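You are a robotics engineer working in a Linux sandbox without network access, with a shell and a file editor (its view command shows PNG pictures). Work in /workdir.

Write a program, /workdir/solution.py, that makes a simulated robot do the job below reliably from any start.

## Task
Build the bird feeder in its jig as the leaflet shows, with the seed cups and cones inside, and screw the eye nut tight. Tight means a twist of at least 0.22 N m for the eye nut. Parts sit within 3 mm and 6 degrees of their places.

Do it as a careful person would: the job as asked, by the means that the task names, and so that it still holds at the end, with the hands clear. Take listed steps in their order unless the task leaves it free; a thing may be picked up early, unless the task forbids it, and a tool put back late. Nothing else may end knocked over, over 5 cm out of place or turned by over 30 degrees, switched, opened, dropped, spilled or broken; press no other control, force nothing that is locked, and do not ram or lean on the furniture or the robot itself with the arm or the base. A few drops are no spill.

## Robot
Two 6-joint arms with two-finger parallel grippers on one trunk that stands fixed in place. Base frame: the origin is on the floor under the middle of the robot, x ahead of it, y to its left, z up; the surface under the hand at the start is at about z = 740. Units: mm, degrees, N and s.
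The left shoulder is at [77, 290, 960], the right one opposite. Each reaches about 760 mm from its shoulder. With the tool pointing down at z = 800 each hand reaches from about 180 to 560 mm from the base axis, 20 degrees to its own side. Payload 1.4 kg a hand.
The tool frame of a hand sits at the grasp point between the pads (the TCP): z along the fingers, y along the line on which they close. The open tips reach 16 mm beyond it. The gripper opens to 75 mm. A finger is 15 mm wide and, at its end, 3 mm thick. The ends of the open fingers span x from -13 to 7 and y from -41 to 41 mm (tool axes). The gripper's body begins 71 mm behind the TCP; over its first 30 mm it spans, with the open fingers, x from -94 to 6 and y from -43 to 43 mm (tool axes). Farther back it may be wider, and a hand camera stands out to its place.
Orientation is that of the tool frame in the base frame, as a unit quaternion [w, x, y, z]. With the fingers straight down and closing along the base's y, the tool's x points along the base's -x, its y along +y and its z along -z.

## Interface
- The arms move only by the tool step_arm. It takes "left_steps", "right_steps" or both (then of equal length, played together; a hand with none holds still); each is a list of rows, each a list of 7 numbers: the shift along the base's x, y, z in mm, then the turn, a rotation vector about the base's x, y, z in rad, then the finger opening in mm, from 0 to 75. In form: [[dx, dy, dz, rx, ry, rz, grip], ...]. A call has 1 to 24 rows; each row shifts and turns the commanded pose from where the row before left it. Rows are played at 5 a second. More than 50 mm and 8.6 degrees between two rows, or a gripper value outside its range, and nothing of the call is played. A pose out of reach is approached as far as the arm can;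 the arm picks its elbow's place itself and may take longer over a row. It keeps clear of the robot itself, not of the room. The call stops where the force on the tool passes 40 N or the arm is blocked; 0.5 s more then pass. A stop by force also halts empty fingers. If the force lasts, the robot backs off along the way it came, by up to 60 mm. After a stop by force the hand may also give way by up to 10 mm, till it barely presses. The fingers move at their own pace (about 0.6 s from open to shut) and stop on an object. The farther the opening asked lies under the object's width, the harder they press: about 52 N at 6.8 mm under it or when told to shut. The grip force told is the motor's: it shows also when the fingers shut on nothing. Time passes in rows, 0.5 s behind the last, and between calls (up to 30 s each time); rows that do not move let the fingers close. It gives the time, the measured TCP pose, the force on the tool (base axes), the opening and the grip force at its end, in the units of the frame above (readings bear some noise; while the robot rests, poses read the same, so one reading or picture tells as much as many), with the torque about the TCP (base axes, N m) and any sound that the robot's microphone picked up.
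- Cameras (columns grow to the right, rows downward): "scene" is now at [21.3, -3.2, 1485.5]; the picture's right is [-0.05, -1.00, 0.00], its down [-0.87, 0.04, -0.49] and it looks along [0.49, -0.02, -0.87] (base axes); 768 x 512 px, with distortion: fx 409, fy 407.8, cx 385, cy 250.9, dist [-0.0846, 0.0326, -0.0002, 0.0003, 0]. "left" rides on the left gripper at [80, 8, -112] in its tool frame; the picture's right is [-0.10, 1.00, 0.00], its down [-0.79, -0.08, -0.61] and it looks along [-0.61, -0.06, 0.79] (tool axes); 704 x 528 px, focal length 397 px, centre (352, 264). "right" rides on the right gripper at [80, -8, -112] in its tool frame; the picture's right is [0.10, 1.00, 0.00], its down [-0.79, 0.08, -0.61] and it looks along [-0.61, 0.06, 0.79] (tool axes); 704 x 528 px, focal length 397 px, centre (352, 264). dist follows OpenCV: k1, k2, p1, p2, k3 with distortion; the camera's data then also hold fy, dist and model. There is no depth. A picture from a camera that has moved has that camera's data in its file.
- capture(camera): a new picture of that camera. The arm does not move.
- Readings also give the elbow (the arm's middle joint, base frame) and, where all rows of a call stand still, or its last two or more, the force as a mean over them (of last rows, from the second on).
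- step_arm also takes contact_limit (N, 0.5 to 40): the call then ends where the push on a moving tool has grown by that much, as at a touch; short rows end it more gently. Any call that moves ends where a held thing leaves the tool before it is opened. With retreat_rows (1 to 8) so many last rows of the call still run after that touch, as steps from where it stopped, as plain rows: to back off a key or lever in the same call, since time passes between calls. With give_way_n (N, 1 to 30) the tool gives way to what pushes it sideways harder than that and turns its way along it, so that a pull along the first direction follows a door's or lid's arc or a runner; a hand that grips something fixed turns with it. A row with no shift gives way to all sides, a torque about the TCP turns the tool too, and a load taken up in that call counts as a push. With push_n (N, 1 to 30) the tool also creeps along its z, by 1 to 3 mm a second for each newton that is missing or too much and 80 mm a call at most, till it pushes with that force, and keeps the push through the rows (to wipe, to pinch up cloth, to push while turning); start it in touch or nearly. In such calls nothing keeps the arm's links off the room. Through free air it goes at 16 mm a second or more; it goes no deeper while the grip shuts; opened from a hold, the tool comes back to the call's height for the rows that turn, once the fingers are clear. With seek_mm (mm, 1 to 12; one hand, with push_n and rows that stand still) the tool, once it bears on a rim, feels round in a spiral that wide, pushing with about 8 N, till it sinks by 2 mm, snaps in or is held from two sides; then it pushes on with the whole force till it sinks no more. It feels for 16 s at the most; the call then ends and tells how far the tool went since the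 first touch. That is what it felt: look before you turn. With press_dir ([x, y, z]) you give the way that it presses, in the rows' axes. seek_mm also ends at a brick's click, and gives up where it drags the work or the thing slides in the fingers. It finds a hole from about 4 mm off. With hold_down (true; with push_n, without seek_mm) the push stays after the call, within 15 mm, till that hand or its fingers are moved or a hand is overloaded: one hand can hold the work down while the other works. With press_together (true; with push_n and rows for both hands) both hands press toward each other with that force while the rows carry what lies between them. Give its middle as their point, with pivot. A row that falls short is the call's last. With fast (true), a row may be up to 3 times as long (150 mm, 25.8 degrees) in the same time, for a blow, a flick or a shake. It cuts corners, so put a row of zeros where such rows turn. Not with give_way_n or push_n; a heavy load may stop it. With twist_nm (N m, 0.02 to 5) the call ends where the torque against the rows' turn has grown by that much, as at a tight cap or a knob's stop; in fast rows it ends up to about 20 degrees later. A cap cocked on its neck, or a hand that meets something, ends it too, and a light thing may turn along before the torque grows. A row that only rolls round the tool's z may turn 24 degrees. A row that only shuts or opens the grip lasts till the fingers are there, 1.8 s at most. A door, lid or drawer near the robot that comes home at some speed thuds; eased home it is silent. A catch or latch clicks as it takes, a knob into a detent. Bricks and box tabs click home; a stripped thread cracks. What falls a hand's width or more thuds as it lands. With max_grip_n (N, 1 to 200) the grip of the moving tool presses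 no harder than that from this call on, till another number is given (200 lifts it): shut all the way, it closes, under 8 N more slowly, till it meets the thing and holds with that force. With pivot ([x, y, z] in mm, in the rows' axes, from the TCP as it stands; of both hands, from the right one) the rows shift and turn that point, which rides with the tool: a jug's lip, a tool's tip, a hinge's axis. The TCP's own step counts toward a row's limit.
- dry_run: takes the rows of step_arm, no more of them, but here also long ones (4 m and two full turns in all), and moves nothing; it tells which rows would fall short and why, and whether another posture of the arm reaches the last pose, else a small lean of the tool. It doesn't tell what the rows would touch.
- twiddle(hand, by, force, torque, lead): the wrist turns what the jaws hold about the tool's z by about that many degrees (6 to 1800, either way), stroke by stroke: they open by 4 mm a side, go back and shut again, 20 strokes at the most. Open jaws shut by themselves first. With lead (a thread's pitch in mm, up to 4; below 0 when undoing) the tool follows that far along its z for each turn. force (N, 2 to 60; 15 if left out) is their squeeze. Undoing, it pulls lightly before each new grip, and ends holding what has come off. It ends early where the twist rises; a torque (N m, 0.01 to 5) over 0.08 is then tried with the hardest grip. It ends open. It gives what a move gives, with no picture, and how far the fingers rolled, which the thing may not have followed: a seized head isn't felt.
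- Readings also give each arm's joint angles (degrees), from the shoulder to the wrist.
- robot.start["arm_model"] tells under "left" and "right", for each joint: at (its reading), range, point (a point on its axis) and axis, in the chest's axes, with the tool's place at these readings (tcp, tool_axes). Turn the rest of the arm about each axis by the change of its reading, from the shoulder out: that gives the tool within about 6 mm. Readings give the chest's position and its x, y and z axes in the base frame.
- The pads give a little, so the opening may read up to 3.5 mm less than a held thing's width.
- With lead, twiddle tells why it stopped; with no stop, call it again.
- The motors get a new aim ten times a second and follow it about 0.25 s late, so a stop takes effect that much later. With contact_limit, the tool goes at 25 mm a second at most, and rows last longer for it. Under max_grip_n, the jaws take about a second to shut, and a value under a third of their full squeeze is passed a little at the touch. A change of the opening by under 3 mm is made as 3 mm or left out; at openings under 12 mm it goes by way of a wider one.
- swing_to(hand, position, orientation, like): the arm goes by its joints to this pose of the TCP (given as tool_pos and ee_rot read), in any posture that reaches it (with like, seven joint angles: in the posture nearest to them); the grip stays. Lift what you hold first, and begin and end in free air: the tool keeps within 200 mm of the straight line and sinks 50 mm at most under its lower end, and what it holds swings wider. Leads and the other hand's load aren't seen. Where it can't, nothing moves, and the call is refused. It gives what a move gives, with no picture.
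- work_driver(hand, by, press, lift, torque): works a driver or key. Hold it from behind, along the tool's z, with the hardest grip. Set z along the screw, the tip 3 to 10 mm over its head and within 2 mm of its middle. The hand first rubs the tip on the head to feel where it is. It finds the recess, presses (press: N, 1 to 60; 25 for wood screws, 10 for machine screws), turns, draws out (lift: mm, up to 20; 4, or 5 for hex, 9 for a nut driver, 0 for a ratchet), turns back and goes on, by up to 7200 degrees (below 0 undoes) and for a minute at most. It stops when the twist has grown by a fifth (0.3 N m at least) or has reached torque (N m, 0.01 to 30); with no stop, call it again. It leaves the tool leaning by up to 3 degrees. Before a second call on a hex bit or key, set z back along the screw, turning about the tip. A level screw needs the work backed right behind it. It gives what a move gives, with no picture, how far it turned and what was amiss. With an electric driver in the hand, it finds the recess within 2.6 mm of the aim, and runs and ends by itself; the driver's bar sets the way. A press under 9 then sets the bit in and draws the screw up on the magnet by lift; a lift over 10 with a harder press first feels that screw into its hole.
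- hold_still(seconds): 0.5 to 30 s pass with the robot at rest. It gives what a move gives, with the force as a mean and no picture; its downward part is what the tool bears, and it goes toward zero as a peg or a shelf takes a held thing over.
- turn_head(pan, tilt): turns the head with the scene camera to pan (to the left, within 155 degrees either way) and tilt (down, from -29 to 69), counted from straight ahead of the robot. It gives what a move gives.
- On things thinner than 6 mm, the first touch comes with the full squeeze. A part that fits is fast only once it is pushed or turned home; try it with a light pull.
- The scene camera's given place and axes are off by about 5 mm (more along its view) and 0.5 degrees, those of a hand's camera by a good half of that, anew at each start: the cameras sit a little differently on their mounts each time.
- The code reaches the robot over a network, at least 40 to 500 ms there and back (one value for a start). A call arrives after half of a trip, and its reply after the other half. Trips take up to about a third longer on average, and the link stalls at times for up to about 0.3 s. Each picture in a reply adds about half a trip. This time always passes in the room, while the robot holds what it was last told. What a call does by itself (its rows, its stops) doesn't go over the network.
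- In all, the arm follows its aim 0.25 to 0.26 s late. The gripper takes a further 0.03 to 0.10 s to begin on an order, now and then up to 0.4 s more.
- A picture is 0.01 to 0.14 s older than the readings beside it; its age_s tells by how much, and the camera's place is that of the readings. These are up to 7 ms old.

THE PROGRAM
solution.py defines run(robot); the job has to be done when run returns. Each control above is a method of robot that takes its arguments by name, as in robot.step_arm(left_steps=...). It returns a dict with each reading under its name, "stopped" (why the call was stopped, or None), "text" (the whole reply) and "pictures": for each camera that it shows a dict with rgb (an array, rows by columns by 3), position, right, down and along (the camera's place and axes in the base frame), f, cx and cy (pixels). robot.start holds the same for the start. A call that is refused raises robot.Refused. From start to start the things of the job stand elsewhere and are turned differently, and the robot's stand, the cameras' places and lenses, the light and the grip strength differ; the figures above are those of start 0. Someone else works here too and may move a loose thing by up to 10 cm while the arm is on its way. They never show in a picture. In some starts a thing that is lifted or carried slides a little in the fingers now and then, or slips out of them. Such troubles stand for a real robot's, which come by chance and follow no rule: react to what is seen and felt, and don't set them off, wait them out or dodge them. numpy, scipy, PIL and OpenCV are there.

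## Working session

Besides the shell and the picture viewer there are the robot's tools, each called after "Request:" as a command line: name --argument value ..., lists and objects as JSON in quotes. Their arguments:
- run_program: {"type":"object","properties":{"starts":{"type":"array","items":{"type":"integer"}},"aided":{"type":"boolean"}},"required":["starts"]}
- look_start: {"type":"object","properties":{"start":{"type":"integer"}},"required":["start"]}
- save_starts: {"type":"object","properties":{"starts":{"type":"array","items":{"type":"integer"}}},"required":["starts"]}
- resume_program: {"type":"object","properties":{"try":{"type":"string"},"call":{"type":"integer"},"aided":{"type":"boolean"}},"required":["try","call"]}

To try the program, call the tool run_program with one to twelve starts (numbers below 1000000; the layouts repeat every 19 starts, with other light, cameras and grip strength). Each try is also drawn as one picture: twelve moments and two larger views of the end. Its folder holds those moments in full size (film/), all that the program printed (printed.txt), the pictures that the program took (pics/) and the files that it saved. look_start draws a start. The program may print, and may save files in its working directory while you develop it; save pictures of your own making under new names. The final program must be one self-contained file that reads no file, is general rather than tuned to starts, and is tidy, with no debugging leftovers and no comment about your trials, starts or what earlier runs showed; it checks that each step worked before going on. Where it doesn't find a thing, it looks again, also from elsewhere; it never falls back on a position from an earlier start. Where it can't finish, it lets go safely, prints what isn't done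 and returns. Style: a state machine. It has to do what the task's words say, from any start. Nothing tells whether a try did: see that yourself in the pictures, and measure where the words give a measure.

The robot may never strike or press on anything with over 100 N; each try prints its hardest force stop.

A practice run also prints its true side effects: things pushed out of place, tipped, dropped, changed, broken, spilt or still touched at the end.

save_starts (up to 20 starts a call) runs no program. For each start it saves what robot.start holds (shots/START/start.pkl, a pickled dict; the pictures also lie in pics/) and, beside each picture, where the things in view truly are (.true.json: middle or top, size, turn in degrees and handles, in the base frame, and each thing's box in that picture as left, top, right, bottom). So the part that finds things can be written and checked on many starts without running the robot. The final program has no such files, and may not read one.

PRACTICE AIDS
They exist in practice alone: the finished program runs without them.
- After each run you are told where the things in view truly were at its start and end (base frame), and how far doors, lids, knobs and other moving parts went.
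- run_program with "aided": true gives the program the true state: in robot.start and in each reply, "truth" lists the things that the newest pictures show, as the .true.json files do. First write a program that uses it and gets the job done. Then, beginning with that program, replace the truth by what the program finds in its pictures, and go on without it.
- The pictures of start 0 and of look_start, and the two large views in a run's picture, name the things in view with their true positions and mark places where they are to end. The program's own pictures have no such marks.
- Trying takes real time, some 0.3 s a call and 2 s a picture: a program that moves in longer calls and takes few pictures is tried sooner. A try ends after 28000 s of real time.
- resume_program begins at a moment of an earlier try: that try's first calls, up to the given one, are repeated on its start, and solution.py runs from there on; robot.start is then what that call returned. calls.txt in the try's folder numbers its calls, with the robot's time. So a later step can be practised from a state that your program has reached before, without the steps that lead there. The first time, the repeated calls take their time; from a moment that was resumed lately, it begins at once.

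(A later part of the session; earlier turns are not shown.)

```bash
cd /workdir && cat src/h_plan.py
```

```text
# ---------------------------------------------------------------- planning

FREE, WIDE, CELL = 14.0, 26.0, 16.0
HAND_HULL = Convex(gripper(0).corners).corners


class Room:
    """All that a hand must keep clear of: small things as points, large ones as solids."""

    def __init__(self, bodies, solids=(), extra=()):
        self.solids = [(solid.shape, inverse(solid.pose)) for solid in solids]
        self.points = np.vstack([apply(body.pose, body.shape.skin) for body in bodies] + list(extra))
        index = (self.points / CELL).round().astype(int)
        _, first, self.cell_of = np.unique(index @ (1, 1 << 10, 1 << 20), return_index=True, return_inverse=True)
        self.cells = index[first] * CELL
        self.tree = cKDTree(self.cells)
        self.besides = np.zeros((0, 3))

    def and_part(self, shape, pose):
        """The same room with one more part in it, which counts for the hand alone."""
        room = copy.copy(self)
        room.besides = apply(pose, shape.skin)
        return room

    def clear_of(self, shape, pose, most=FREE):
        """How far the shape at this pose is from everything, up to the most that matters."""
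        back, reach = inverse(pose), most + 0.87 * CELL
        near = np.linalg.norm(self.cells - apply(pose, shape.centre), axis=1) < shape.radius + reach
        near[near] = shape.distance(apply(back, self.cells[near])) < reach
        points = np.vstack([self.points[near[self.cell_of]], self.besides]) if near.any() else self.besides
        own = apply(pose, shape.wire)
        return min([shape.distance(apply(back, points)).min(initial=most)]
                   + [solid.distance(apply(place, own)).min() for solid, place in self.solids])

    def around(self, arm, q, opening, load=None, most=FREE):
        """The room left round an arm in this posture; load is (shape, pose in the tool)."""
        pose, centres = arm.pose_at(q), ball_centres(arm.hand, q + arm.offsets)
        distances = np.min([self.tree.query(centres)[0] - CELL / 2]
                           + [solid.distance(apply(place, centres)) for solid, place in self.solids], axis=0)
        nearest = min((distances - BALL_RADII)[2:].min(), self.clear_of(gripper(round(opening)), pose, most))
        return nearest if load is None else min(nearest, self.clear_of(load[0], pose @ load[1], most))

    def clearance(self, arm, pose, opening, load=None):
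        """The room left round an arm with its tool at this pose, which must be within its reach."""
        q = arm.joints(pose)
        return self.around(arm, q, opening, load) if slack(q) >= -1.5 else -np.inf

    def way_out(self, arm, pose, directions, opening, load, need):
        """The end of the first straight way from the pose into free room, if need be with the tool leaning more and more."""
        start = self.clearance(arm, pose, opening, load)
        level = unit(np.cross(pose[:3, 3] - arm_base(arm.hand), Z))
        for lean, direction in itertools.product((0, 0.003), directions) if start >= need else ():
            for distance in (6, 13, 21, 30, 40, 52, 66, 82, 100, 120):
                end = nudged(pose, np.r_[unit(direction), lean * level] * distance)
                clear = self.clearance(arm, end, opening, load)
                if clear < max(need, min(start - 1, 3)):
                    break
                if clear >= FREE and distance > 20:
                    return end
        return None


def arm_skin(arm, pose, opening):
    """Points that stand a little out from the arm with its tool at this pose; those of its links come first."""
    centres = ball_centres(arm.hand, arm.joints(pose) + arm.offsets)
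    balls = centres[:, None] + SPHERE * (BALL_RADII[:, None, None] + 15)
    hand = apply(pose, gripper(round(opening)).skin)
    return [balls.reshape(-1, 3), hand, (hand[::12, None] + 15 * SPHERE[:12]).reshape(-1, 3)]


def passable(room, arm, start, end, opening, load, margin):
    """Whether the arm keeps the margin on the straight line between two postures; near a tight end, less will do."""
    count = int((abs(end - start) @ (9, 9, 7, 5, 4, 2.5)) / (margin + 10)) + 2
    ends = [room.around(arm, q, opening, load, margin + 2) - 2 for q in (start, end)]
    need = np.minimum(np.minimum(ends[0] + 3 * np.arange(count), ends[1] + 3 * np.arange(count)[::-1]), margin)
    postures, order = np.linspace(start, end, count), np.argsort((np.arange(count) * 0.618 + 0.5) % 1)
    return all(room.around(arm, postures[k], opening, load, margin) >= need[k] for k in order)


def route(room, arm, goal, opening, load=None):
    """Postures that lead the arm from where it is to the goal posture without touching anything, or None."""
    def raised(q, height):
        pose = arm.pose_at(q)
        home = unit((arm_base(arm.hand) - pose[:3, 3]) * (1, 1, 0))
        return [arm.joints(moved(pose, height * (Z + share * home))) for share in (0, 0.8)] + [q - (0, height / 8, 0, 0, 0, 0)]

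    nodes, verdicts = [arm.q, goal], {}
    for margin, heights, strays in ((WIDE, (), 0), (WIDE, (40, 90, 160), 6), (10, (), 0), (10, (25, 220), 30), (6, (60,), 40)):
        fresh = [q for end in nodes[:2] for height in heights for q in raised(end, height)]
        fresh += [arm.q + RNG.random(6) * (goal - arm.q) + RNG.normal((0, -18, -10, 0, 0, 0), (10, 12, 15, 15, 12, 25))
                  for _ in range(strays)]
        nodes += [q for q in fresh if slack(q) > 0 and room.around(arm, q, opening, load, WIDE) >= max(margin, FREE)]
        verdicts = {pair: good for pair, good in verdicts.items() if good}
        table = np.array(nodes)
        lengths = np.linalg.norm((table[:, None] - table) * (1, 1, 1, 0.6, 0.6, 0.5), axis=2) + 6
        for _ in range(30 if margin == WIDE else 120):
            before, path = dijkstra(lengths, indices=1, return_predecessors=True)[1], [0]
            if before[0] < 0:
                break
            while path[-1] != 1:
                path.append(before[path[-1]])
            for a, b in itertools.pairwise(path):
                if (a, b) not in verdicts:
                    verdicts[a, b] = passable(room, arm, nodes[a], nodes[b], opening, load, margin)
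                if not verdicts[a, b]:
                    lengths[a, b] = lengths[b, a] = np.inf
                    break
            else:
                return [nodes[k] for k in path[1:]]
    return None


def viewpoints(arm, target, distances=(230, 280), rises=(15, 30, 45, 60, 80)):
    """Tool poses within reach from which the hand's camera sees the target above the fingers."""
    aim = frame(arm.mount[:3, 3], rotation(np.radians(-19) * Y))
    poses = np.array([shift(*target) @ turn(Z, azimuth) for azimuth in range(0, 360, 20)])[:, None] @ np.array(
        [turn(Y, 90 + rise) @ turn(Z, roll) @ shift(z=-distance) @ inverse(aim)
         for rise in rises for roll in range(-135, 181, 45) for distance in distances])
    return poses[slack(arm.joints(poses)) > 4]


def stretch(room):
    """The cost of a posture that has so many degrees left to the nearest joint limit."""
    return np.where(room >= -1, 2 * np.exp(-room.clip(-2) / 8) + 3 * np.exp(-room.clip(-2) / 2), np.inf)


# ---------------------------------------------------------------- ways to hold a part

@dataclass(eq=False)
class Hold:
    """A way to hold a part at one place, with the ends of the straight ways to it for the empty and the loaded hand."""
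    arm: Arm
    grasp: np.ndarray
    width: float
    part: np.ndarray
    opening: float
    empty_out: np.ndarray = None
    loaded_out: np.ndarray = None
    corner: np.ndarray = None
    stop: float = 0.0
    cost: float = 0.0

    @property
    def pose(self):
        return self.part @ self.grasp

    def outside(self, pose, loaded):
        """The end of the way out when the tool truly holds at this pose."""
        return nudged(pose, twist_between(self.pose, self.loaded_out if loaded else self.empty_out))

    def nearness(self, shape, body):
        """How near the hand, or the part of this shape in it, comes to the body on the ways to this hold."""
        points, hand = apply(body.pose, body.shape.skin), (gripper(round(self.opening)), np.eye(4))
        load = (shape, inverse(self.grasp))
        return min(solid.distance(apply(inverse(nudged(a, twist_between(a, b) * share) @ place), points)).min()
                   for a, b, solids in ((self.pose, self.empty_out, [hand]), (self.pose, self.corner, [hand, load]),
                                        (self.corner, self.loaded_out, [hand, load]))
                   for share in np.linspace(0, 1, 5) for solid, place in solids)


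class Spot:
    """A place where a part is taken or put, in one of some poses. It leaves against the way, and is free after the travel.

    The holds are worked out only as they are asked for. A grasp that is the only one may graze what is near.
    """

    def __init__(self, room, kind, grasps, poses, way=-Z, travel=0.0, gaps=(9, 6, 4), stops=(0,), costs=0.0):
        self.room, self.kind, self.grasps, self.way, self.travel, self.gaps = room, kind, grasps, np.array(way), travel, gaps
        self.poses = np.array([moved(pose, -self.way * stop) @ twin for stop in stops for pose in poses for twin in kind.twins])
        self.stops = np.repeat(stops, len(poses) * len(kind.twins))
        self.costs = np.repeat(np.tile(np.ones(len(poses)) * costs, len(stops)), len(kind.twins)) + (self.stops > 0) + 0.2 * self.stops
        self.need = 0.5 if len(grasps[0]) > 1 else -0.7
        self.bounds, self.holds = {}, {}

    def bound(self, arm):
        """For each grasp and pose that is still in doubt, the least that its hold can cost."""
        if arm not in self.bounds:
            tools = self.poses[None] @ self.grasps[0][:, None]
            lean = np.degrees(np.arccos(-tools[..., 2, 2].clip(-1, 1)))
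            above = (tools[..., 2, :3] @ HAND_HULL.T).min(-1) + tools[..., 2, 3] > TABLE_HEIGHT
            room = slack(arm.joints(tools))
            tools[..., :3, 3] += np.outer(self.stops - self.travel - 6, self.way)
            cost = stretch(np.minimum(room, slack(arm.joints(tools)))) + (lean / 45) ** 2 + self.costs
            self.bounds[arm] = np.where(above & (lean < 110), cost, np.inf)
        return self.bounds[arm]

    def lowest(self, arm):
        """For each grasp, the least that it can cost here."""
        costs = self.bound(arm).min(1)
        for (owner, index), hold in self.holds.items():
            if owner is arm:
                costs[index] = min(costs[index], hold.cost)
        return costs

    def least(self, arm, index):
        """The least cost for this grasp, and its hold if that is settled."""
        bound, hold = self.bound(arm)[index].min(), self.holds.get((arm, index))
        return (hold.cost, hold) if hold and hold.cost <= bound + 0.5 + 0.2 * hold.cost else (bound, None)

    def check(self, arm, index):
        """Works out the cheapest hold of this grasp that is still in doubt."""
        bounds = self.bound(arm)[index]
        choice = bounds.argmin()
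        hold = self.try_hold(arm, self.grasps[0][index], self.grasps[1][index], choice)
        if hold:
            hold.cost += bounds[choice]
            self.holds[arm, index] = min(hold, self.holds.get((arm, index), hold), key=lambda each: each.cost)
        bounds[choice] = np.inf

    def ranked(self, arm, limit=20.0):
        """The arm's holds here with their whole costs, the cheapest first."""
        own = self.grasps[2]
        queue = sorted((cost, index) for index, cost in enumerate(own + self.lowest(arm)) if cost < limit)
        while queue:
            _, index = heapq.heappop(queue)
            cost, hold = self.least(arm, index)
            if hold:
                yield own[index] + cost, hold
            elif cost < limit:
                self.check(arm, index)
                heapq.heappush(queue, (own[index] + cost, index))

    def try_hold(self, arm, grasp, width, choice):
        part, room = self.poses[choice], self.room
        pose, travel = part @ grasp, self.travel - self.stops[choice] + 4
        if room.clearance(arm, pose, width + 2 * self.gaps[-1]) < self.need:
            return None
        least = min(room.clearance(arm, moved(pose, -self.way * step), width)
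                    for step in np.linspace(0, travel, int(travel / 12) + 2))
        if least < self.need:
            return None
        back, home = -pose[:3, 2], unit((arm_base(arm.hand) - pose[:3, 3]) * (1, 1, 0))
        corner = moved(pose, -self.way * travel)
        loaded = room.way_out(arm, corner, (Z - self.way, Z, Z + home, Z + back, back, *(Z + 2 * s * X for s in SIGNS)),
                              width, (self.kind.shape, inverse(grasp)), self.need - 0.3)
        if loaded is None:
            return None
        beside = room.and_part(self.kind.shape, part)
        for rank, spare in enumerate(self.gaps):
            opening = min(width + 2 * spare, 75)
            empty = beside.way_out(arm, pose, (back, back + Z, Z, -self.way), opening, None, self.need)
            if empty is not None:
                tight = min(least, room.clearance(arm, pose, opening))
                cost = 0.7 * rank + 6 * np.exp(-tight / 2.5)
                return Hold(arm, grasp, width, part, opening, empty, loaded, corner, self.stops[choice], cost)
        return None


class InHand(Spot):
    """The spot of a part that is held already: it has that one hold."""

    def __init__(self, part, arms):
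        grasp, width = inverse(part.in_hand), part.width + 1
        super().__init__(None, part.kind, [grasp[None], np.array([width]), np.zeros(1)], [part.pose])
        self.bounds = {arm: np.full((1, 1), np.inf) for arm in arms}
        self.holds = {(part.holder, 0): Hold(part.holder, grasp, width, part.pose, width)}


@dataclass
class Leg:
    """A part's next stretch of way: its cost with all that follows, the hold at its start and the hold at its end.

    The last hold is the one with which the part will reach its goal; a taker is the other hand's hold in a hand-over.
    """
    cost: float
    first: Hold
    second: Hold
    last: Hold
    taker: Hold = None


def best_transfer(arms, source, target, limit=30.0):
    """The cheapest leg that takes a part from one spot to another in one hand, or None."""
    own = source.grasps[2]
    queue = sorted((cost, k, index) for k, arm in enumerate(arms)
                   for index, cost in enumerate(own + source.lowest(arm) + target.lowest(arm)) if cost < limit)
    best, patience = None, 0.2
    while queue and queue[0][0] + patience < limit:
        _, k, index = heapq.heappop(queue)
        (first, taken), (second, put) = source.least(arms[k], index), target.least(arms[k], index)
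        cost = own[index] + first + second
        if cost < limit and taken and put:
            best, limit = Leg(cost, taken, put, put), cost
        elif cost < limit:
            if not queue or cost <= queue[0][0] + 0.2:
                (source if put else target).check(arms[k], index)
                patience += 0.03 * bool(best)
            heapq.heappush(queue, (cost, k, index))
    return best


def best_relay(arms, source, room, places, target=None):
    """The cheapest leg to one of the places (cost, pose) on the mat, from where the part can go on to the target."""
    kind, options = source.kind, []
    for cost, pose in places:
        inward = Spot(room, kind, source.grasps, [pose], costs=cost)
        legs = [(source, inward)] + ([(Spot(room, kind, target.grasps, [pose]), target)] if target else [])
        options.append((sum(min((a.grasps[2] + a.lowest(arm) + b.lowest(arm)).min() for arm in arms) for a, b in legs), legs))
    for bound, legs in sorted(options, key=lambda option: option[0])[:14]:
        first = bound < 50 and best_transfer(arms, *legs[0])
        onward = first and target and best_transfer(arms, *legs[1])
        if onward:
            return Leg(first.cost + onward.cost, first.first, first.second, onward.last)
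        if first and not target:
            return first
    return None


MEETINGS = np.array([frame(place, axes) for place in itertools.product((270, 330, 390), (-150, -50, 50, 150), (900, 970, 1040))
                     for axes in Rotation.random(500, random_state=2).as_matrix()])


def hands_apart(a, b):
    """Whether two open hands keep clear of each other in these holds on one part, and as either backs out."""
    between, skin = inverse(a.grasp) @ b.grasp, gripper(round(b.opening)).skin
    return all(gripper(round(a.opening)).distance(apply(shift(z=first) @ between @ shift(z=-second), skin[::stride])).min()
               > 7 + (first + second) / 5
               for first, second, stride in ((0, 0, 9), (0, 0, 1), (25, 0, 2), (55, 0, 2), (0, 25, 2), (0, 55, 2)))


def meet(room, kind, giver, taker):
    """Finds a place in the air where both arms can hold the part so, and completes the holds; returns its cost."""
    pair = (giver, taker)
    costs = sum(stretch(slack(hold.arm.joints(MEETINGS @ hold.grasp)) - 8) for hold in pair) + (MEETINGS[:, 2, 3] - 900) / 300
    for k in np.argsort(costs)[:30] if costs.min() < np.inf else ():
        for hold in pair:
            hold.part = MEETINGS[k]
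            hold.loaded_out, hold.empty_out = hold.pose, hold.pose @ shift(z=-60)
        links = [Room([], (), arm_skin(hold.arm, hold.pose, hold.opening)[:1]) for hold in pair[::-1]]
        if all(min(room.clearance(hold.arm, pose, hold.opening, (kind.shape, inverse(hold.grasp))),
                   other.clearance(hold.arm, pose, hold.opening)) >= FREE
               for hold, other in zip(pair, links) for pose in (hold.pose, hold.empty_out)):
            return costs[k]
    return np.inf


def best_handover(arms, source, room, target):
    """The cheapest leg on which one hand passes the part in the air to the other, which can bring it to the target."""
    kind, best = source.kind, None
    for giving, taking in (arms, arms[::-1]):
        firsts = list(itertools.islice(source.ranked(giving), 40))
        lasts = list(itertools.islice(target.ranked(taking), 40 if firsts else 0))
        pairs = sorted(((a + b, first, last, twin) for a, first in firsts for b, last in lasts for twin in kind.twins[::len(kind.twins) // 8 or 1]),
                       key=lambda pair: pair[0])
        tries = 0
        for cost, first, last, twin in pairs:
            if best and cost > best.cost - 1 or tries > 12:
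                break
            giver = Hold(giving, first.grasp, first.width, None, first.width + 14)
            taker = Hold(taking, twin @ last.grasp, last.width, None, last.width + 18)
            if hands_apart(giver, taker):
                cost, tries = cost + meet(room, kind, giver, taker), tries + 1
                if cost < (best.cost if best else np.inf):
                    best = Leg(cost, first, giver, last, taker)
    return best
```

```bash
cd /workdir && cat src/i_hands.py
```

```text
# ---------------------------------------------------------------- the hands' moves

def axes_along(way):
    first = unit(np.cross(Y, way))
    return np.array([first, np.cross(way, first), way]).T


class Hands:
    """Moves that keep clear of what the world holds."""

    def __init__(self, drive, world):
        self.drive, self.world = drive, world
        self.exits = {arm: [] for arm in drive.arms}

    def held(self, arm):
        return next((part for part in self.world.parts if part.holder is arm), None)

    def load(self, arm):
        part = self.held(arm)
        return part and (part.shape, part.in_hand)

    def try_go(self, arm, pose):
        room, load = self.world.room(arm), self.load(arm)
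        postures = room.clearance(arm, pose, arm.width, load) >= 2 and route(room, arm, arm.joints(pose), arm.width, load)
        if postures:
            self.drive.sweep(arm, postures)
        return bool(postures)

    def park(self, arm):
        poses = [frame((280, -450 * SIDE[arm.hand], height), np.diag([-1.0, 1.0, -1.0])) for height in (1010, 1060)]
        return any(gap(arm.pose, pose)[0] < 20 or self.try_go(arm, pose) for pose in poses)

    def go(self, arm, pose, *coming):
        """Brings the tool to the pose; the other arm makes room for that and for the poses that are to come."""
        other = self.drive.other(arm)
        crowded = Room([], (), arm_skin(other, other.pose, other.width))
        if min(crowded.clearance(arm, goal, 75, self.load(arm)) for goal in (pose, *coming)) < FREE or not self.try_go(arm, pose):
            self.park(other)
            if not self.try_go(arm, pose):
                raise Trouble("no way was found for the arm")

    def watch(self, arm, points, side, ignore=(), coming=(), **span):
        """Puts the hand where its camera sees most of the points, best along the side; returns whether it is there."""
        target = points.mean(0)
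        poses = np.vstack([viewpoints(arm, target, **span), arm.pose[None]])
        cameras, q = poses @ arm.mount, arm.joints(poses)
        sight = target - cameras[:, :3, 3]
        bound = (1.5 * (1 - abs(unit(sight) @ side)) ** 2 + np.linalg.norm(sight, axis=1) / 200 + np.exp(-slack(q) / 8)
                 + np.linalg.norm(q - arm.q, axis=1) / 300 + RNG.random(len(q)) * 0.1)
        bound[-1] -= 0.4
        room = self.world.room(arm, coming=coming)
        hiders = [body for body in self.world.bodies()[:-2] if body not in ignore]
        other = self.drive.other(arm)
        hiders.append(Body(gripper(round(other.width)), coming[-1] if coming else other.pose))
        costs = np.full(len(poses), np.inf)
        for k in np.argsort(bound):
            if bound[k] > costs.min() or np.isfinite(costs).sum() > 60:
                break
            if room.clearance(arm, poses[k], arm.width) >= FREE:
                local = apply(inverse(cameras[k]), points)
                seen = in_sight(cameras[k, :3, 3], points, hiders + [Body(gripper(round(arm.width), False), poses[k])])
                seen &= (abs(local[:, :2]) < local[:, 2:] * (0.85, 0.63)).all(1)
                costs[k] = bound[k] - 2 * np.log(seen.mean() + 1e-3)
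        return any(k == len(poses) - 1 or self.try_go(arm, poses[k]) for k in np.argsort(costs)[:3] if costs[k] < 9)

    def see(self, arms, part):
        if part.holder and part.holder.width < EMPTY:
            raise Trouble(f"the {part.kind.name} has slipped out")
        if not self.world.look(arms, part):
            raise Trouble(f"the {part.kind.name} is not seen where it should be")

    def leave(self, arm):
        """Goes back out of a tight place the way that was noted for it."""
        while self.exits[arm]:
            self.drive.line(arm, *self.exits[arm], pace=7)
            self.exits[arm] = []

    def grasp(self, part, hold):
        """Brings the open fingers round the part and shuts them; returns False if it lies too far off for this hold."""
        drive, arm, giver = self.drive, hold.arm, part.holder
        grasp = hold.grasp if giver else inverse(part.pose) @ hold.pose
        back, eyes = twist_between(hold.pose, hold.empty_out), [arm, giver] if giver else [arm]
        if not giver:
            self.go(arm, hold.empty_out, hold.pose)
            part.cov = part.cov + (spread(1, 0.5) if part.traced else resting_doubt(part.kind, part.pose))
        elif not self.try_go(arm, hold.empty_out):
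            raise Trouble("no way was found for the second hand")
        drive.set_grip(arm, hold.opening)
        self.see(eyes, part)
        goal = part.pose @ grasp
        mm, degrees = gap(goal, hold.pose)
        if mm > 3 or degrees > 3:
            room = self.world.room(None, [part])
            if mm > 15 or degrees > 15 or min(room.clearance(arm, nudged(goal, back * k / 4), hold.opening) for k in range(5)) < 0:
                return False
        self.exits[arm] = [nudged(goal, back)]
        drive.line(arm, nudged(goal, back), nudged(goal, back * 6 / np.linalg.norm(back[:3])), contact_limit=15)
        self.see(eyes, part)
        drive.glide(arm, part.pose @ grasp, 4)
        drive.relax(arm)
        offset = lever(-inverse(grasp)[:3, 3]) @ twist_between(inverse(grasp), inverse(arm.pose) @ part.pose)
        drive.set_grip(arm, 0, max_grip_n=part.kind.squeeze)
        note("shut", offset * [1, 1, 1, 57, 57, 57], arm.width, hold.width, arm.force)
        if not max(hold.width - 5, EMPTY) < arm.width < hold.width + 3:
            drive.set_grip(arm, hold.opening)
            raise Trouble(f"the fingers missed the {part.kind.name}")
        part.holder, part.width, part.traced = arm, arm.width, False
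        part.in_hand = nudged(np.eye(4), offset * (1, 0, 1, 0, 1, 0)) @ inverse(grasp)
        part.play = lever(part.in_hand[:3, 3]) @ spread((2, 0.5, 2), (1.2, 3, 1.2)) @ lever(part.in_hand[:3, 3]).T
        self.exits[arm] = []
        return True

    def lift(self, part, hold):
        arm = part.holder
        self.exits[arm] = [nudged(arm.pose, twist_between(hold.pose, hold.corner)), hold.outside(arm.pose, True)]
        part.travel, part.way = 0.0, -Z
        self.leave(arm)
        self.see([arm], part)

    def let_go(self, part, hold):
        """Opens the fingers round a part that rests or is held by the other hand, and draws the hand back."""
        arm = hold.arm
        self.drive.relax(arm)
        self.world.refresh()
        if part.holder is arm:
            part.holder, part.cov = None, spread(1.5, 1.5)
        self.exits[arm] = [hold.outside(arm.pose, False)]
        self.drive.set_grip(arm, hold.opening)
        self.leave(arm)

    def hand_over(self, part, giver, taker):
        self.go(giver.arm, giver.pose)
        if self.grasp(part, taker):
            self.let_go(part, giver)
            self.see([taker.arm, giver.arm], part)
        idle = self.drive.other(part.holder)
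        self.drive.set_grip(idle, AJAR)
        self.park(idle)

    def bring(self, part, hold, way):
        """Carries a held part to just before its place; returns the arms whose cameras see it there."""
        arm, other = hold.arm, self.drive.other(hold.arm)
        self.go(arm, hold.loaded_out, hold.pose)
        before = hold.corner @ part.in_hand
        side = unit(np.cross(way, (arm.pose @ arm.mount)[:3, 3] - before[:3, 3]))
        watched = self.watch(other, apply(before, part.shape.skin[::5]), side, [part], (hold.pose, hold.corner))
        return [arm, other] if watched else [arm]

    def set_down(self, part, hold):
        arm = hold.arm
        self.go(arm, hold.loaded_out, hold.pose)
        self.exits[arm] = [arm.pose]
        for height in (12, 4):
            self.world.look([arm], part)
            self.drive.line(arm, moved(hold.part, height * Z) @ inverse(part.in_hand), contact_limit=15)
        self.drive.glide(arm, moved(hold.part, -2 * Z) @ inverse(part.in_hand), 5)
        self.let_go(part, hold)
        part.cov = resting_doubt(part.kind, part.pose)
        self.see([arm], part)
        self.drive.set_grip(arm, AJAR)


class Fitting:
    """Leads a part into its seat, and measures how far it is from home."""

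    def __init__(self, hands, part, seat, hold, eyes):
        self.hands, self.drive, self.world = hands, hands.drive, hands.world
        self.part, self.seat, self.hold, self.eyes, self.arm = part, seat, hold, eyes, hold.arm
        self.way = self.world.kit[:3, :3] @ seat.way
        self.home = moved(hold.part, self.way * hold.stop)
        self.nose = apply(self.world.kit @ seat.pose, np.array(seat.nose, float))
        self.feet = self.nose + np.outer(SIGNS, (self.world.kit @ seat.pose)[:3, 0]) * seat.reach

    def tool(self, short, offset=np.zeros(6)):
        """The tool's pose with the part that far short of home, and off by a twist about its nose."""
        pose = nudged(self.home, lever(self.home[:3, 3] - self.nose) @ offset)
        return moved(pose, -self.way * short) @ inverse(self.part.in_hand)

    def errors(self):
        """For the two feet, how far they are from home: across the way twice, and along it."""
        self.world.refresh()
        return (apply(self.part.pose @ inverse(self.home), self.feet) - self.feet) @ axes_along(self.way)

    def short(self):
        return -self.errors()[:, 2].min()

    def aside(self, size):
        """A random twist that moves the feet across the way by about so many mm."""
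        draw = RNG.standard_normal(3) * size
        return np.r_[axes_along(self.way)[:, :2] @ draw[:2], self.way * draw[2] / max(1.5 * self.seat.reach, 50)]

    def enter(self, gate):
        """Gets the part past a gate; where it meets the rim instead, it is lifted and tried a little aside."""
        depth = max(gate - 5, self.hold.stop - 1)
        for attempt in range(14):
            offset = self.aside(min(0.25 * attempt, 1.4))
            if attempt:
                self.drive.settle(self.arm, self.tool(gate + 3), 3)
            self.hands.see(self.eyes, self.part)
            for _ in range(3):
                self.drive.settle(self.arm, self.tool(gate + 2.5, offset), int(abs(self.short() - gate - 2.5) / 3) + 2)
                self.tell("hover")
                if gap(self.arm.pose, self.tool(gate + 2.5, offset))[0] < 1.3:
                    break
            self.drive.glide(self.arm, self.tool(depth, offset), 8)
            self.tell("down ")
            if self.short() < gate - 1.5:
                self.hands.see(self.eyes, self.part)
                self.tell("seen ")
                if self.short() < gate - 2.2:
                    return
        raise Trouble(f"the {self.part.kind.name} did not go in")

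    def advance(self, goal, beyond=0.0):
        """Leads the part on till it is that far short of home; the less it moves, the more it is pushed and jiggled."""
        push = 0.0
        while push < 15 and self.short() > goal + 1.2:
            short = self.short()
            step = min(short - goal + beyond, 3 if push else 14)
            self.drive.glide(self.arm, self.tool(short - step, self.aside(push / 12)), int(step / 2) + 2,
                             self.arm.strain(self.nose - self.way * short, self.way * push))
            self.tell("push %.0f" % push)
            if short - self.short() < 0.5 * min(step, short - goal):
                push += 3 + push / 4
        if push:
            self.drive.glide(self.arm, self.tool(self.short()))

    def run(self):
        arm, seat, stop = self.arm, self.seat, self.hold.stop
        before = self.tool(seat.travel + 5 + 0.03 * seat.reach)
        self.hands.exits[arm] = [before, arm.pose]
        self.drive.line(arm, before, contact_limit=15)
        for gate in seat.gates:
            if gate < seat.travel:
                self.advance(gate + 4)
            if gate > stop and self.short() > gate - 2.2:
                self.enter(gate)
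        self.advance(stop, 0.0 if stop else 1.5)

    def seated(self):
        """Whether the part, once it is let go, is seen in its seat; it is then noted there."""
        part, place = self.part, self.world.kit @ self.seat.pose
        self.home = min((place @ twin for twin in part.kind.twins), key=lambda pose: gap(pose, part.pose)[1])
        if part.kind.round:
            self.home = unspun(self.home, part.pose)
        self.tell("END  ")
        middles = [apply(pose, part.shape.centre) for pose in (part.pose, self.home)]
        if self.short() > 2.4 or np.linalg.norm(middles[0] - middles[1]) > 3.2 or gap(part.pose, self.home)[1] > 6:
            return False
        part.seat, part.pose, part.traced = self.seat, self.home, part.kind is not CONE
        return True
```

```bash
cd /workdir && cat src/j_build.py dev/hook.py dev/p2.py dev/p3.py dev/fake.py dev/mk.sh dev/all.py
```

```text
# ---------------------------------------------------------------- the job

def survey_pose(target):
    x = 0.5 * target[0] + 110
    tilt = np.degrees(np.arctan2(target[0] - x + 95, 380)) - 20
    return shift(x, target[1], 980) @ turn(Y, 180 - tilt)


class Builder:
    """The state machine; each state does one thing and returns the next state."""

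    MOST_TROUBLES, MOST_ROUNDS = 8, 30

    def __init__(self, robot):
        self.robot = robot
        self.drive = Drive(robot)
        self.world = World(robot, self.drive)
        self.hands = Hands(self.drive, self.world)
        self.seat = self.part = self.leg = self.fitting = self.blocked = None
        self.scans, self.troubles, self.rounds = [], 0, 0

    def run(self, state):
        while state:
            try:
                state = state()
            except (Trouble, self.robot.Refused) as trouble:
                print(f"Trouble: {trouble}.")
                self.troubles += 1
                state = self.recover if self.troubles <= self.MOST_TROUBLES else None

    def open_seats(self):
        taken = [part.seat for part in self.world.parts]
        return [seat for step in LEAFLET_STEPS for seat in step if seat not in taken]

    # ---- finding things

    def wake(self):
        for arm in self.drive.arms:
            self.hands.park(arm)
        for pan, tilt in ((0, 60), (0, 52), (15, 60), (-15, 60), (0, 68)):
            if self.world.find_kit(self.world.capture("scene")):
                for arm in self.drive.arms:
                    self.world.calibrate_mount(arm)
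                return self.survey
            self.robot.turn_head(pan=pan, tilt=tilt)
        print("The jig was not found.")
        return None

    def table_places(self, step):
        places = apply(self.world.kit, np.array(list(itertools.product(range(-215, 160, step), range(-560, 560, step), [0]))))
        floor = self.world.floor()
        return np.c_[places[:, :2], floor.heights[floor.cells(places)] + 10]

    def scan_from(self, arm):
        self.world.look([arm])
        self.scans.append(self.world.scan(self.world.views[arm], arm.hand))

    def survey(self):
        """Looks over the whole table."""
        world, hands = self.world, self.hands
        for arm in self.drive.arms:
            hands.park(arm)
        view = world.capture("scene")
        view.cov = spread(8, 1.5)
        world.locate(view, world.bodies())
        self.scans = [world.scan(view, "scene")]
        for arm, x in itertools.product(self.drive.arms, (-110, 100)):
            if hands.try_go(arm, survey_pose(apply(world.kit, np.array([x, -SIDE[arm.hand] * 280, 0])))):
                self.scan_from(arm)
        world.confirm(self.scans)
        return self.search

    def search(self):
        """Looks for the missing parts in the pictures; then also from nearby, where one may be or least has been seen."""
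        world, places, visited = self.world, self.table_places(20), np.zeros((0, 3))
        for _ in range(10):
            guess = world.take_stock(self.scans, self.table_places(5))
            if not world.missing:
                break
            neighbours = np.linalg.norm(places[:, None, :2] - places[:, :2], axis=2) < 70
            unseen = neighbours @ np.exp(-2 * sum(scan.sharpness(places) for scan in self.scans))
            targets = ([apply(guess.pose, guess.shape.centre)] if guess else []) + list(places[np.argsort(-unseen)])
            target = next(each for each in targets if np.linalg.norm(visited - each, axis=1).min(initial=np.inf) > 60)
            visited = np.vstack([visited, target])
            for arm in self.drive.arms[::1 if target[1] > 0 else -1]:
                if self.hands.watch(arm, target + SPHERE[:40] * (30, 30, 4), Z, distances=(230, 300, 380)):
                    self.scan_from(arm)
                    break
        self.scans = []
        return self.choose

    # ---- planning

    def grasps(self, kind):
        """The grasps of a kind; after troubles their costs are blurred, so that another one gets its turn."""
        poses, widths, costs = kind.grasps
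        return [poses, widths, costs + 1.5 * self.troubles * RNG.random(len(costs))]

    def source(self, part, room):
        return Spot(room, part.kind, self.grasps(part.kind), [part.pose], part.way, part.travel)

    def target(self, room, grasps):
        seat, kit = self.seat, self.world.kit
        nose = shift(*seat.nose)
        poses = [kit @ seat.pose @ nose @ turn(X, -roll) @ inverse(nose) for roll in seat.rolls]
        return Spot(room, seat.kind, grasps, poses, kit[:3, :3] @ seat.way, seat.travel, (4, 2), seat.stops, 0.3 * np.array(seat.rolls))

    def free_places(self, part):
        """Where the part can be laid without being in the way of the perches or of the part that it has blocked."""
        kit = self.world.kit
        kept = [Body(PERCH.shape, kit @ moved(seat.pose, -40 * seat.way)) for seat in self.open_seats() if seat.kind is PERCH]
        places = self.world.floor([part], kept).free_places(part.kind, part.kind.rests, kit)
        return [(cost, pose) for cost, pose in places if not self.blocked or self.nearness(self.blocked, Body(part.shape, pose)) > 20]

    def nearness(self, leg, body):
        return min(hold.nearness(self.seat.kind.shape, body) for hold in (leg.first, leg.last))

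    def candidates(self):
        """The loose parts that suit the seat; one that lies on the jig comes before all others."""
        parts = [part for part in self.world.loose() if part.kind is self.seat.kind]
        return [part for part in parts if (abs((inverse(self.world.kit) @ part.pose)[:2, 3]) < 110).all()][:1] or parts

    def detour(self, part, source, room, target):
        """A first leg for a part that no hand can bring straight to its seat: to the other hand, or to the mat."""
        arms = self.drive.arms
        finders = (lambda: best_relay(arms, source, room, self.free_places(part), target),
                   lambda: best_handover(arms, source, room, target))
        return next(filter(None, (finder() for finder in finders[::-1 if part.kind.long else 1])), None)

    def choose(self):
        """Picks the next seat of the leaflet, and the part and hold that suit it best."""
        world, arms, seats = self.world, self.drive.arms, self.open_seats()
        if not seats:
            return None
        if seats[0] is not self.seat:
            self.seat, self.troubles, self.rounds = seats[0], 0, 0
        self.count_round()
        self.blocked, self.leg, world.margin = None, None, 3.0 / (1 + self.troubles)
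        parts = self.candidates()
        if not parts:
            raise Trouble(f"no {self.seat.kind.name} is in sight")
        target = self.target(world.room(None, parts if len(parts) == 1 else ()), self.grasps(self.seat.kind))
        for part in parts:
            leg = best_transfer(arms, self.source(part, world.room(None, [part])), target, self.leg.cost - 1 if self.leg else 22)
            if leg:
                self.part, self.leg = part, leg
        return self.take if self.leg and self.leg.cost < 9 else self.make_way

    def make_way(self):
        """Plans as if no other part lay about; if one is then in the way, it is put aside first."""
        world, arms, direct = self.world, self.drive.arms, self.leg
        rooms = [world.room(None, [part, *world.strays()]) for part in self.candidates()]
        options = [(part, self.source(part, room), room) for part, room in zip(self.candidates(), rooms)]
        target = self.target(rooms[0], self.grasps(self.seat.kind))
        finders = (lambda part, source, room: best_transfer(arms, source, target, direct.cost - 4 if direct else 22),
                   lambda part, source, room: self.detour(part, source, room, target),
                   lambda part, source, room: best_relay(arms, source, room, self.free_places(part)))
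        plans = ((finder(*option), option[0]) for finder in finders[:1 if direct else 3] for option in options)
        leg, part = next((plan for plan in plans if plan[0]), (direct, self.part))
        if not leg:
            raise Trouble(f"no way was found to take a {self.seat.kind.name}")
        blockers = [other for other in world.strays() if other is not part and self.nearness(leg, other) < world.margin + 1]
        if leg is direct or not blockers:
            self.leg, self.part = leg, part
            return self.take
        self.blocked = leg
        for blocker in blockers:
            room = world.room(None, [blocker])
            aside = best_relay(arms, self.source(blocker, room), room, self.free_places(blocker))
            if aside:
                self.leg, self.part = aside, blocker
                return self.take
        self.blocked = None
        if not direct:
            raise Trouble(f"the {blockers[0].kind.name} is in the way and can't be moved")
        return self.take

    def count_round(self):
        self.rounds += 1
        if self.rounds > self.MOST_ROUNDS:
            self.troubles = self.MOST_TROUBLES
            raise Trouble(f"the {self.seat.kind.name} gets no nearer to its seat")

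    def carry(self):
        """Decides where the part in hand goes next, as it is truly held."""
        self.count_round()
        part, arms = self.part, self.drive.arms
        room = self.world.room(None, [part])
        held, self.leg = InHand(part, arms), None
        if not self.blocked and self.troubles % 3 != 2:
            self.leg = best_transfer(arms, held, self.target(room, held.grasps), 40)
            if self.leg:
                return self.fit
            self.leg = self.detour(part, held, room, self.target(room, self.grasps(part.kind)))
        self.leg = self.leg or best_relay(arms, held, room, self.free_places(part))
        if not self.leg:
            raise Trouble(f"the {part.kind.name} can't be put anywhere as it is held")
        return self.hand_over if self.leg.taker else self.set_down

    # ---- doing

    def take(self):
        hold = self.leg.first
        if not self.hands.grasp(self.part, hold):
            self.drive.set_grip(hold.arm, AJAR)
            return self.choose
        self.hands.lift(self.part, hold)
        return self.carry

    def hand_over(self):
        self.hands.hand_over(self.part, self.leg.second, self.leg.taker)
        return self.carry

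    def set_down(self):
        self.hands.set_down(self.part, self.leg.second)
        self.troubles += self.troubles % 3 == 2
        return self.choose

    def fit(self):
        part, hold = self.part, self.leg.second
        eyes = self.hands.bring(part, hold, self.world.kit[:3, :3] @ self.seat.way)
        self.hands.see(eyes, part)
        if max(gap(hold.grasp, inverse(part.in_hand))) > 4:
            return self.carry
        self.fitting = Fitting(self.hands, part, self.seat, hold, eyes)
        self.fitting.run()
        part.travel, part.way = self.seat.travel, self.fitting.way
        self.hands.let_go(part, hold)
        return self.check

    def check(self):
        fitting = self.fitting
        self.hands.see(fitting.eyes, self.part)
        self.drive.set_grip(fitting.arm, AJAR)
        if not fitting.seated():
            raise Trouble(f"the {self.part.kind.name} is not quite in its seat")
        print(f"A {self.part.kind.name} is in.")
        return self.choose

    def recover(self):
        """Gets the hands into free air, and goes on from what they still hold."""
        for arm in self.drive.arms:
            part = self.hands.held(arm)
            if part and arm.width < EMPTY:
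                self.world.lose(part)
            self.hands.leave(arm)
            if not self.hands.held(arm):
                self.drive.set_grip(arm, AJAR)
        return self.carry if self.part and self.part.holder else self.survey


# ---- development only
import pickle, time, traceback, resource
np.set_printoptions(precision=2, suppress=True, linewidth=220)
LOG = {'calls': [], 'looks': [], 'snaps': {}}
WALL = {}
class Rec:
    def __init__(s, robot): s._r = robot; s.start = robot.start; s.Refused = robot.Refused; s.n = 0; s.last = robot.start
    def __getattr__(s, name):
        def f(**k):
            t = time.time(); r = getattr(s._r, name)(**k); s.n += 1; WALL[name] = WALL.get(name, 0) + time.time() - t
            if 'left_tool_pos' in r: s.last = r
            LOG['calls'].append((s.n, name, k, {a: b for a, b in r.items() if a != 'pictures'}))
            if r.get('stopped'): print('   [%d] stopped:' % s.n, r['stopped'])
            elif 'out of reach' in r.get('text', ''): print('   [%d] OUT OF REACH' % s.n)
            if 'heard:' in r.get('text', ''): print('   [%d] heard:' % s.n, r['text'].split('heard:')[1][:60].strip())
            return r
        return f
def note(*a): print('   ' + ' '.join(str(np.round(x, 1)) if isinstance(x, (np.ndarray, float)) else str(x) for x in a))
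def tell(self, tag):
    e = self.errors()
    note(tag, (e[0] if not self.seat.reach else e.ravel()), 'tilt', axes_along(self.way).T @ twist_between(self.home, self.part.pose)[3:] * 57.3, 'F', self.arm.force)
Fitting.tell = tell
_capture = World.capture
def capture(self, camera):
    v = _capture(self, camera); v.n = self.robot.n; v.camera = camera; return v
World.capture = capture
_look = World.look
VERBOSE = True
def look(self, arms, part=None):
    before = {a: a.camera() for a in arms}; pre = part and (part.holder.pose @ part.in_hand if part.holder else part.pose)
    out = _look(self, arms, part); views = self.views
    txt = ''
    for k, (a, v) in enumerate(views.items()):
        e = twist_between(before[a][0], v.pose)
        txt += ' %s#%d d%.1f/%.1f' % (a.hand[0], v.n, np.linalg.norm(e[:3]), np.degrees(np.linalg.norm(e[3:])))
    if part: txt += ' | %s s%.2f' % (np.round(twist_between(pre, part.pose) * [1, 1, 1, 57.3, 57.3, 57.3], 1), self.support)
    if VERBOSE: print('      look' + txt)
    LOG['looks'].append(dict(views=[(v.n, v.camera, v.pose) for v in views.values()], kit=self.kit,
        parts=[(p.kind.name, p.pose, p is part) for p in self.parts], arms={a.hand: (a.q, a.pose, a.width, a.mount, a.state.copy()) for a in self.drive.arms},
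        before={a.hand: before[a][:2] for a in arms}))
    return out
World.look = look
_best_guess = best_guess
def best_guess(*a):
    s, p = _best_guess(*a); p.score = s; return s, p
def dump(): pickle.dump(LOG, open('log.pkl', 'wb'))
def run(robot):
    t = time.time()
    try: main(Rec(robot))
    except Exception: print(traceback.format_exc())
    print('wall %.0f' % (time.time() - t), {k: round(v) for k, v in WALL.items()}, 'cpu %.0f' % time.process_time(), 'MB', resource.getrusage(0).ru_maxrss // 1024)
    dump()
KINDS = {k.name: k for k in (PERCH, CUP, CONE, GABLE, RAIL, BEAM, SLAT, BOARD, BEAD, NUT)}
SEATS = [s for step in LEAFLET_STEPS for s in step]
def snapshot(w):
    return pickle.dumps(dict(n=w.robot.n, kit=w.kit, arms=[dict(a.__dict__) for a in w.drive.arms], extra=w.tints, missing=[k.name for k in w.missing],
        parts=[dict(p.__dict__, shape=None, kind=p.kind.name, seat=p.seat and SEATS.index(p.seat) + 1, holder=p.holder and p.holder.hand) for p in w.parts]))
def restore(w, blob):
    S = pickle.loads(blob); w.set_kit(S['kit']); w.robot.n = S['n']; w.tints = S['extra']; w.missing = [KINDS[k] for k in S['missing']]
    for a, d in zip(w.drive.arms, S['arms']): a.__dict__.update(d)
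    w.parts = []
    for d in S['parts']:
        k = KINDS[d['kind']]; p = Part(k.shape, d['pose']); p.__dict__.update(d, shape=k.shape, kind=k, seat=d['seat'] and SEATS[d['seat'] - 1], holder=d['holder'] and w.drive.arms[HANDS.index(d['holder'])]); w.parts.append(p)
def where(w, p): return (inverse(w.kit) @ p.pose)[:3, 3].round().astype(int)
def wrap(name, before=None, after=None):
    old = getattr(Builder, name)
    def new(self, *a):
        t = time.process_time()
        if before: before(self)
        out = old(self, *a)
        if after: after(self, out, time.process_time() - t)
        return out
    new.__name__ = name; setattr(Builder, name, new)
def snap(b): LOG['snaps'][b.robot.n] = snapshot(b.world)
def planned(b, out, t):
    if out is None or out.__name__ in ('make_way', 'choose'): return
    leg = b.leg; h = leg.first if out.__name__ == 'take' else leg.second
    note('==' if out.__name__ == 'take' else '--', out.__name__, b.part.kind.name, where(b.world, b.part), 'for', SEATS.index(b.seat), 'call', b.robot.n, 'cost %.1f' % leg.cost, h.arm.hand,
         'g', h.grasp[:3, 3], 'z', leg.first.pose[:3, 2], leg.second.pose[:3, 2], 'stop', leg.second.stop, 'sl %.0f' % slack(h.arm.joints(leg.second.pose)),
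         'BLOCKER' if b.blocked else 'HANDOVER' if leg.taker else '' if leg.second is leg.last else 'RELAY', '%.0fs' % t)
wrap('choose', snap, planned); wrap('make_way', None, planned); wrap('carry', snap, planned)
wrap('search', None, lambda b, out, t: note('survey', [(p.kind.name[-5:], round(float(getattr(p, 'score', 0)), 1), *map(int, where(b.world, p)), round(np.degrees(np.arccos(p.pose[2, 2].clip(-1, 1))))) for p in b.world.strays()], 'missing', [k.name for k in b.world.missing], '%.0fs' % t))
# offline check of the whole logic with perfect eyes: python3 dev/p2.py "[0,1]"
exec(open('/workdir/dev/all.py').read()); exec(open('/workdir/dev/fake.py').read()); exec(open('/workdir/dev/hook.py').read())
F={**pickle.load(open('dev/found_a.pkl','rb')),**pickle.load(open('dev/found_b.pkl','rb'))}
def flook(self,arms,part=None): self.refresh(); return True
World.look=flook; Fitting.tell=lambda *a:None
_note=note
def note(*a):
    if a[0]!='shut': _note(*a)
_grasp=Hands.grasp
def fgrasp(self,part,hold):
    self.drive.robot.min_width[hold.arm.hand]=hold.width-1; return _grasp(self,part,hold)
Hands.grasp=fgrasp
_let=Hands.let_go
def flet(self,part,hold):
    self.drive.robot.min_width[hold.arm.hand]=0; return _let(self,part,hold)
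Hands.let_go=flet
_seated=Fitting.seated
def fseated(self):
    self.part.pose=min((self.world.kit@self.seat.pose@t for t in self.part.kind.twins),key=lambda p:gap(p,self.part.pose)[1]); return _seated(self)
Fitting.seated=fseated
Builder.survey=lambda self:self.choose
def setup(n):
    r=Fake(n); b=Builder(r); w=b.world; w.set_kit(shift(*JS[n%19],778)); w.missing=[]
    for name,p in F[n%19+19]:
        k=KINDS[name]; w.parts.append(Part(k.shape,w.kit@p,spread(1,1),False,k))
    for a in b.drive.arms: b.hands.park(a); b.drive.set_grip(a,AJAR)
    return b
if __name__=='__main__':
  for n in eval(sys.argv[1]):
    t=time.time(); b=setup(n); print('=====',n,JS[n%19],flush=True); b.run(b.choose); print('open',len(b.open_seats()),'calls',b.robot.n,'sim %.0f'%b.robot.t,'cpu %.0f'%(time.time()-t),flush=True)
__name__='x'; exec(open('/workdir/dev/p2.py').read())
def upto(n,k):
    b=setup(n); w=b.world
    for seat in SEATS[:k]:
        p=next(p for p in w.loose() if p.kind is seat.kind); p.seat=seat; p.pose=w.kit@seat.pose
    b.seat=SEATS[k]; return b
def d(h): return 'g%s z%s gz%s c%.1f st%d sl%d'%(h.grasp[:3,3].round(),h.pose[:3,2].round(1),h.grasp[:3,2].round(1),h.cost,h.stop,slack(h.arm.joints(h.pose)))
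for n,k in eval(sys.argv[1]):
    b=upto(n,k); seat=SEATS[k]; part=[p for p in b.world.loose() if p.kind is seat.kind][-1]; print('==',n,seat.kind.name,seat.pose[:3,3]); room=b.world.room(None,[part])
    for arm in b.drive.arms:
        S,T=list(b.source(part,room).ranked(arm)),list(b.target(room,part.kind.grasps).ranked(arm))
        print(arm.hand,len(S),len(T),'of',len(part.kind.grasps[0]))
        for name,H in (('src',S),('tgt',T)):
            for c,h in H[:2]: print('    ',name,d(h))
class Fake:
    class Refused(Exception): pass
    def __init__(s,n):
        s.start=pickle.load(open('/workdir/shots/%d/start.pkl'%n,'rb')); s.T={h:read_pose(s.start,h) for h in HANDS}; s.w={h:75. for h in HANDS}; s.t=0; s.n=0; s.min_width={h:0 for h in HANDS}
    def reply(s):
        r={'stopped':None,'text':'','time_s':s.t}
        for h in HANDS:
            r[h+'_tool_pos']=s.T[h][:3,3].copy(); r[h+'_ee_rot']=np.roll(Rotation.from_matrix(s.T[h][:3,:3]).as_quat(),1); r[h+'_grip_width']=s.w[h]; r[h+'_wrist_force']=[0,0,0]; r[h+'_moment']=[0,0,0]
        return r
    def step_arm(s,left_steps=(),right_steps=(),**k):
        s.n+=1
        for h,rows in zip(HANDS,(left_steps,right_steps)):
            assert len(rows)<=24
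            for r in rows:
                r=np.array(r); assert np.linalg.norm(r[:3])<=50 and np.degrees(np.linalg.norm(r[3:6]))<=8.6,r
                s.T[h]=nudged(s.T[h],r[:6]); s.w[h]=max(r[6],s.min_width[h]); s.t+=.2
                if slack(joints_for(h,s.T[h]))<-1: print('   FAKE: out of reach',joints_for(h,s.T[h]))
        s.t+=.6
        return s.reply()
    def turn_head(s,**k): return s.reply()
def fake_world(n):
    r=Fake(n); d=Drive(r); w=World(r,d); w.set_kit(shift(*JS[n%19],778)); return r,d,w,Hands(d,w)
#!/bin/bash
cd /workdir; cat "$@" > solution.py; python3 -c "
import runpy; g=runpy.run_path('solution.py'); assert 'run' in g; print('ok')"; python3 -m pyflakes solution.py 2>/dev/null | grep -i undefined; true
import glob as _g
for _f in sorted(_g.glob('/workdir/src/*.py')): exec(compile(open(_f).read(),_f,'exec'))
exec(open('/workdir/dev/viz.py').read())
JS={0:(445,-75),2:(445,-75),1:(495,-25),3:(445,-25),9:(445,-25),11:(445,-25),16:(445,-25),4:(495,-125),8:(495,-125),14:(495,-125),5:(395,75),6:(445,75),18:(445,75),7:(395,-25),10:(395,25),17:(395,25),12:(445,-125),13:(495,25),15:(495,-75)}
```

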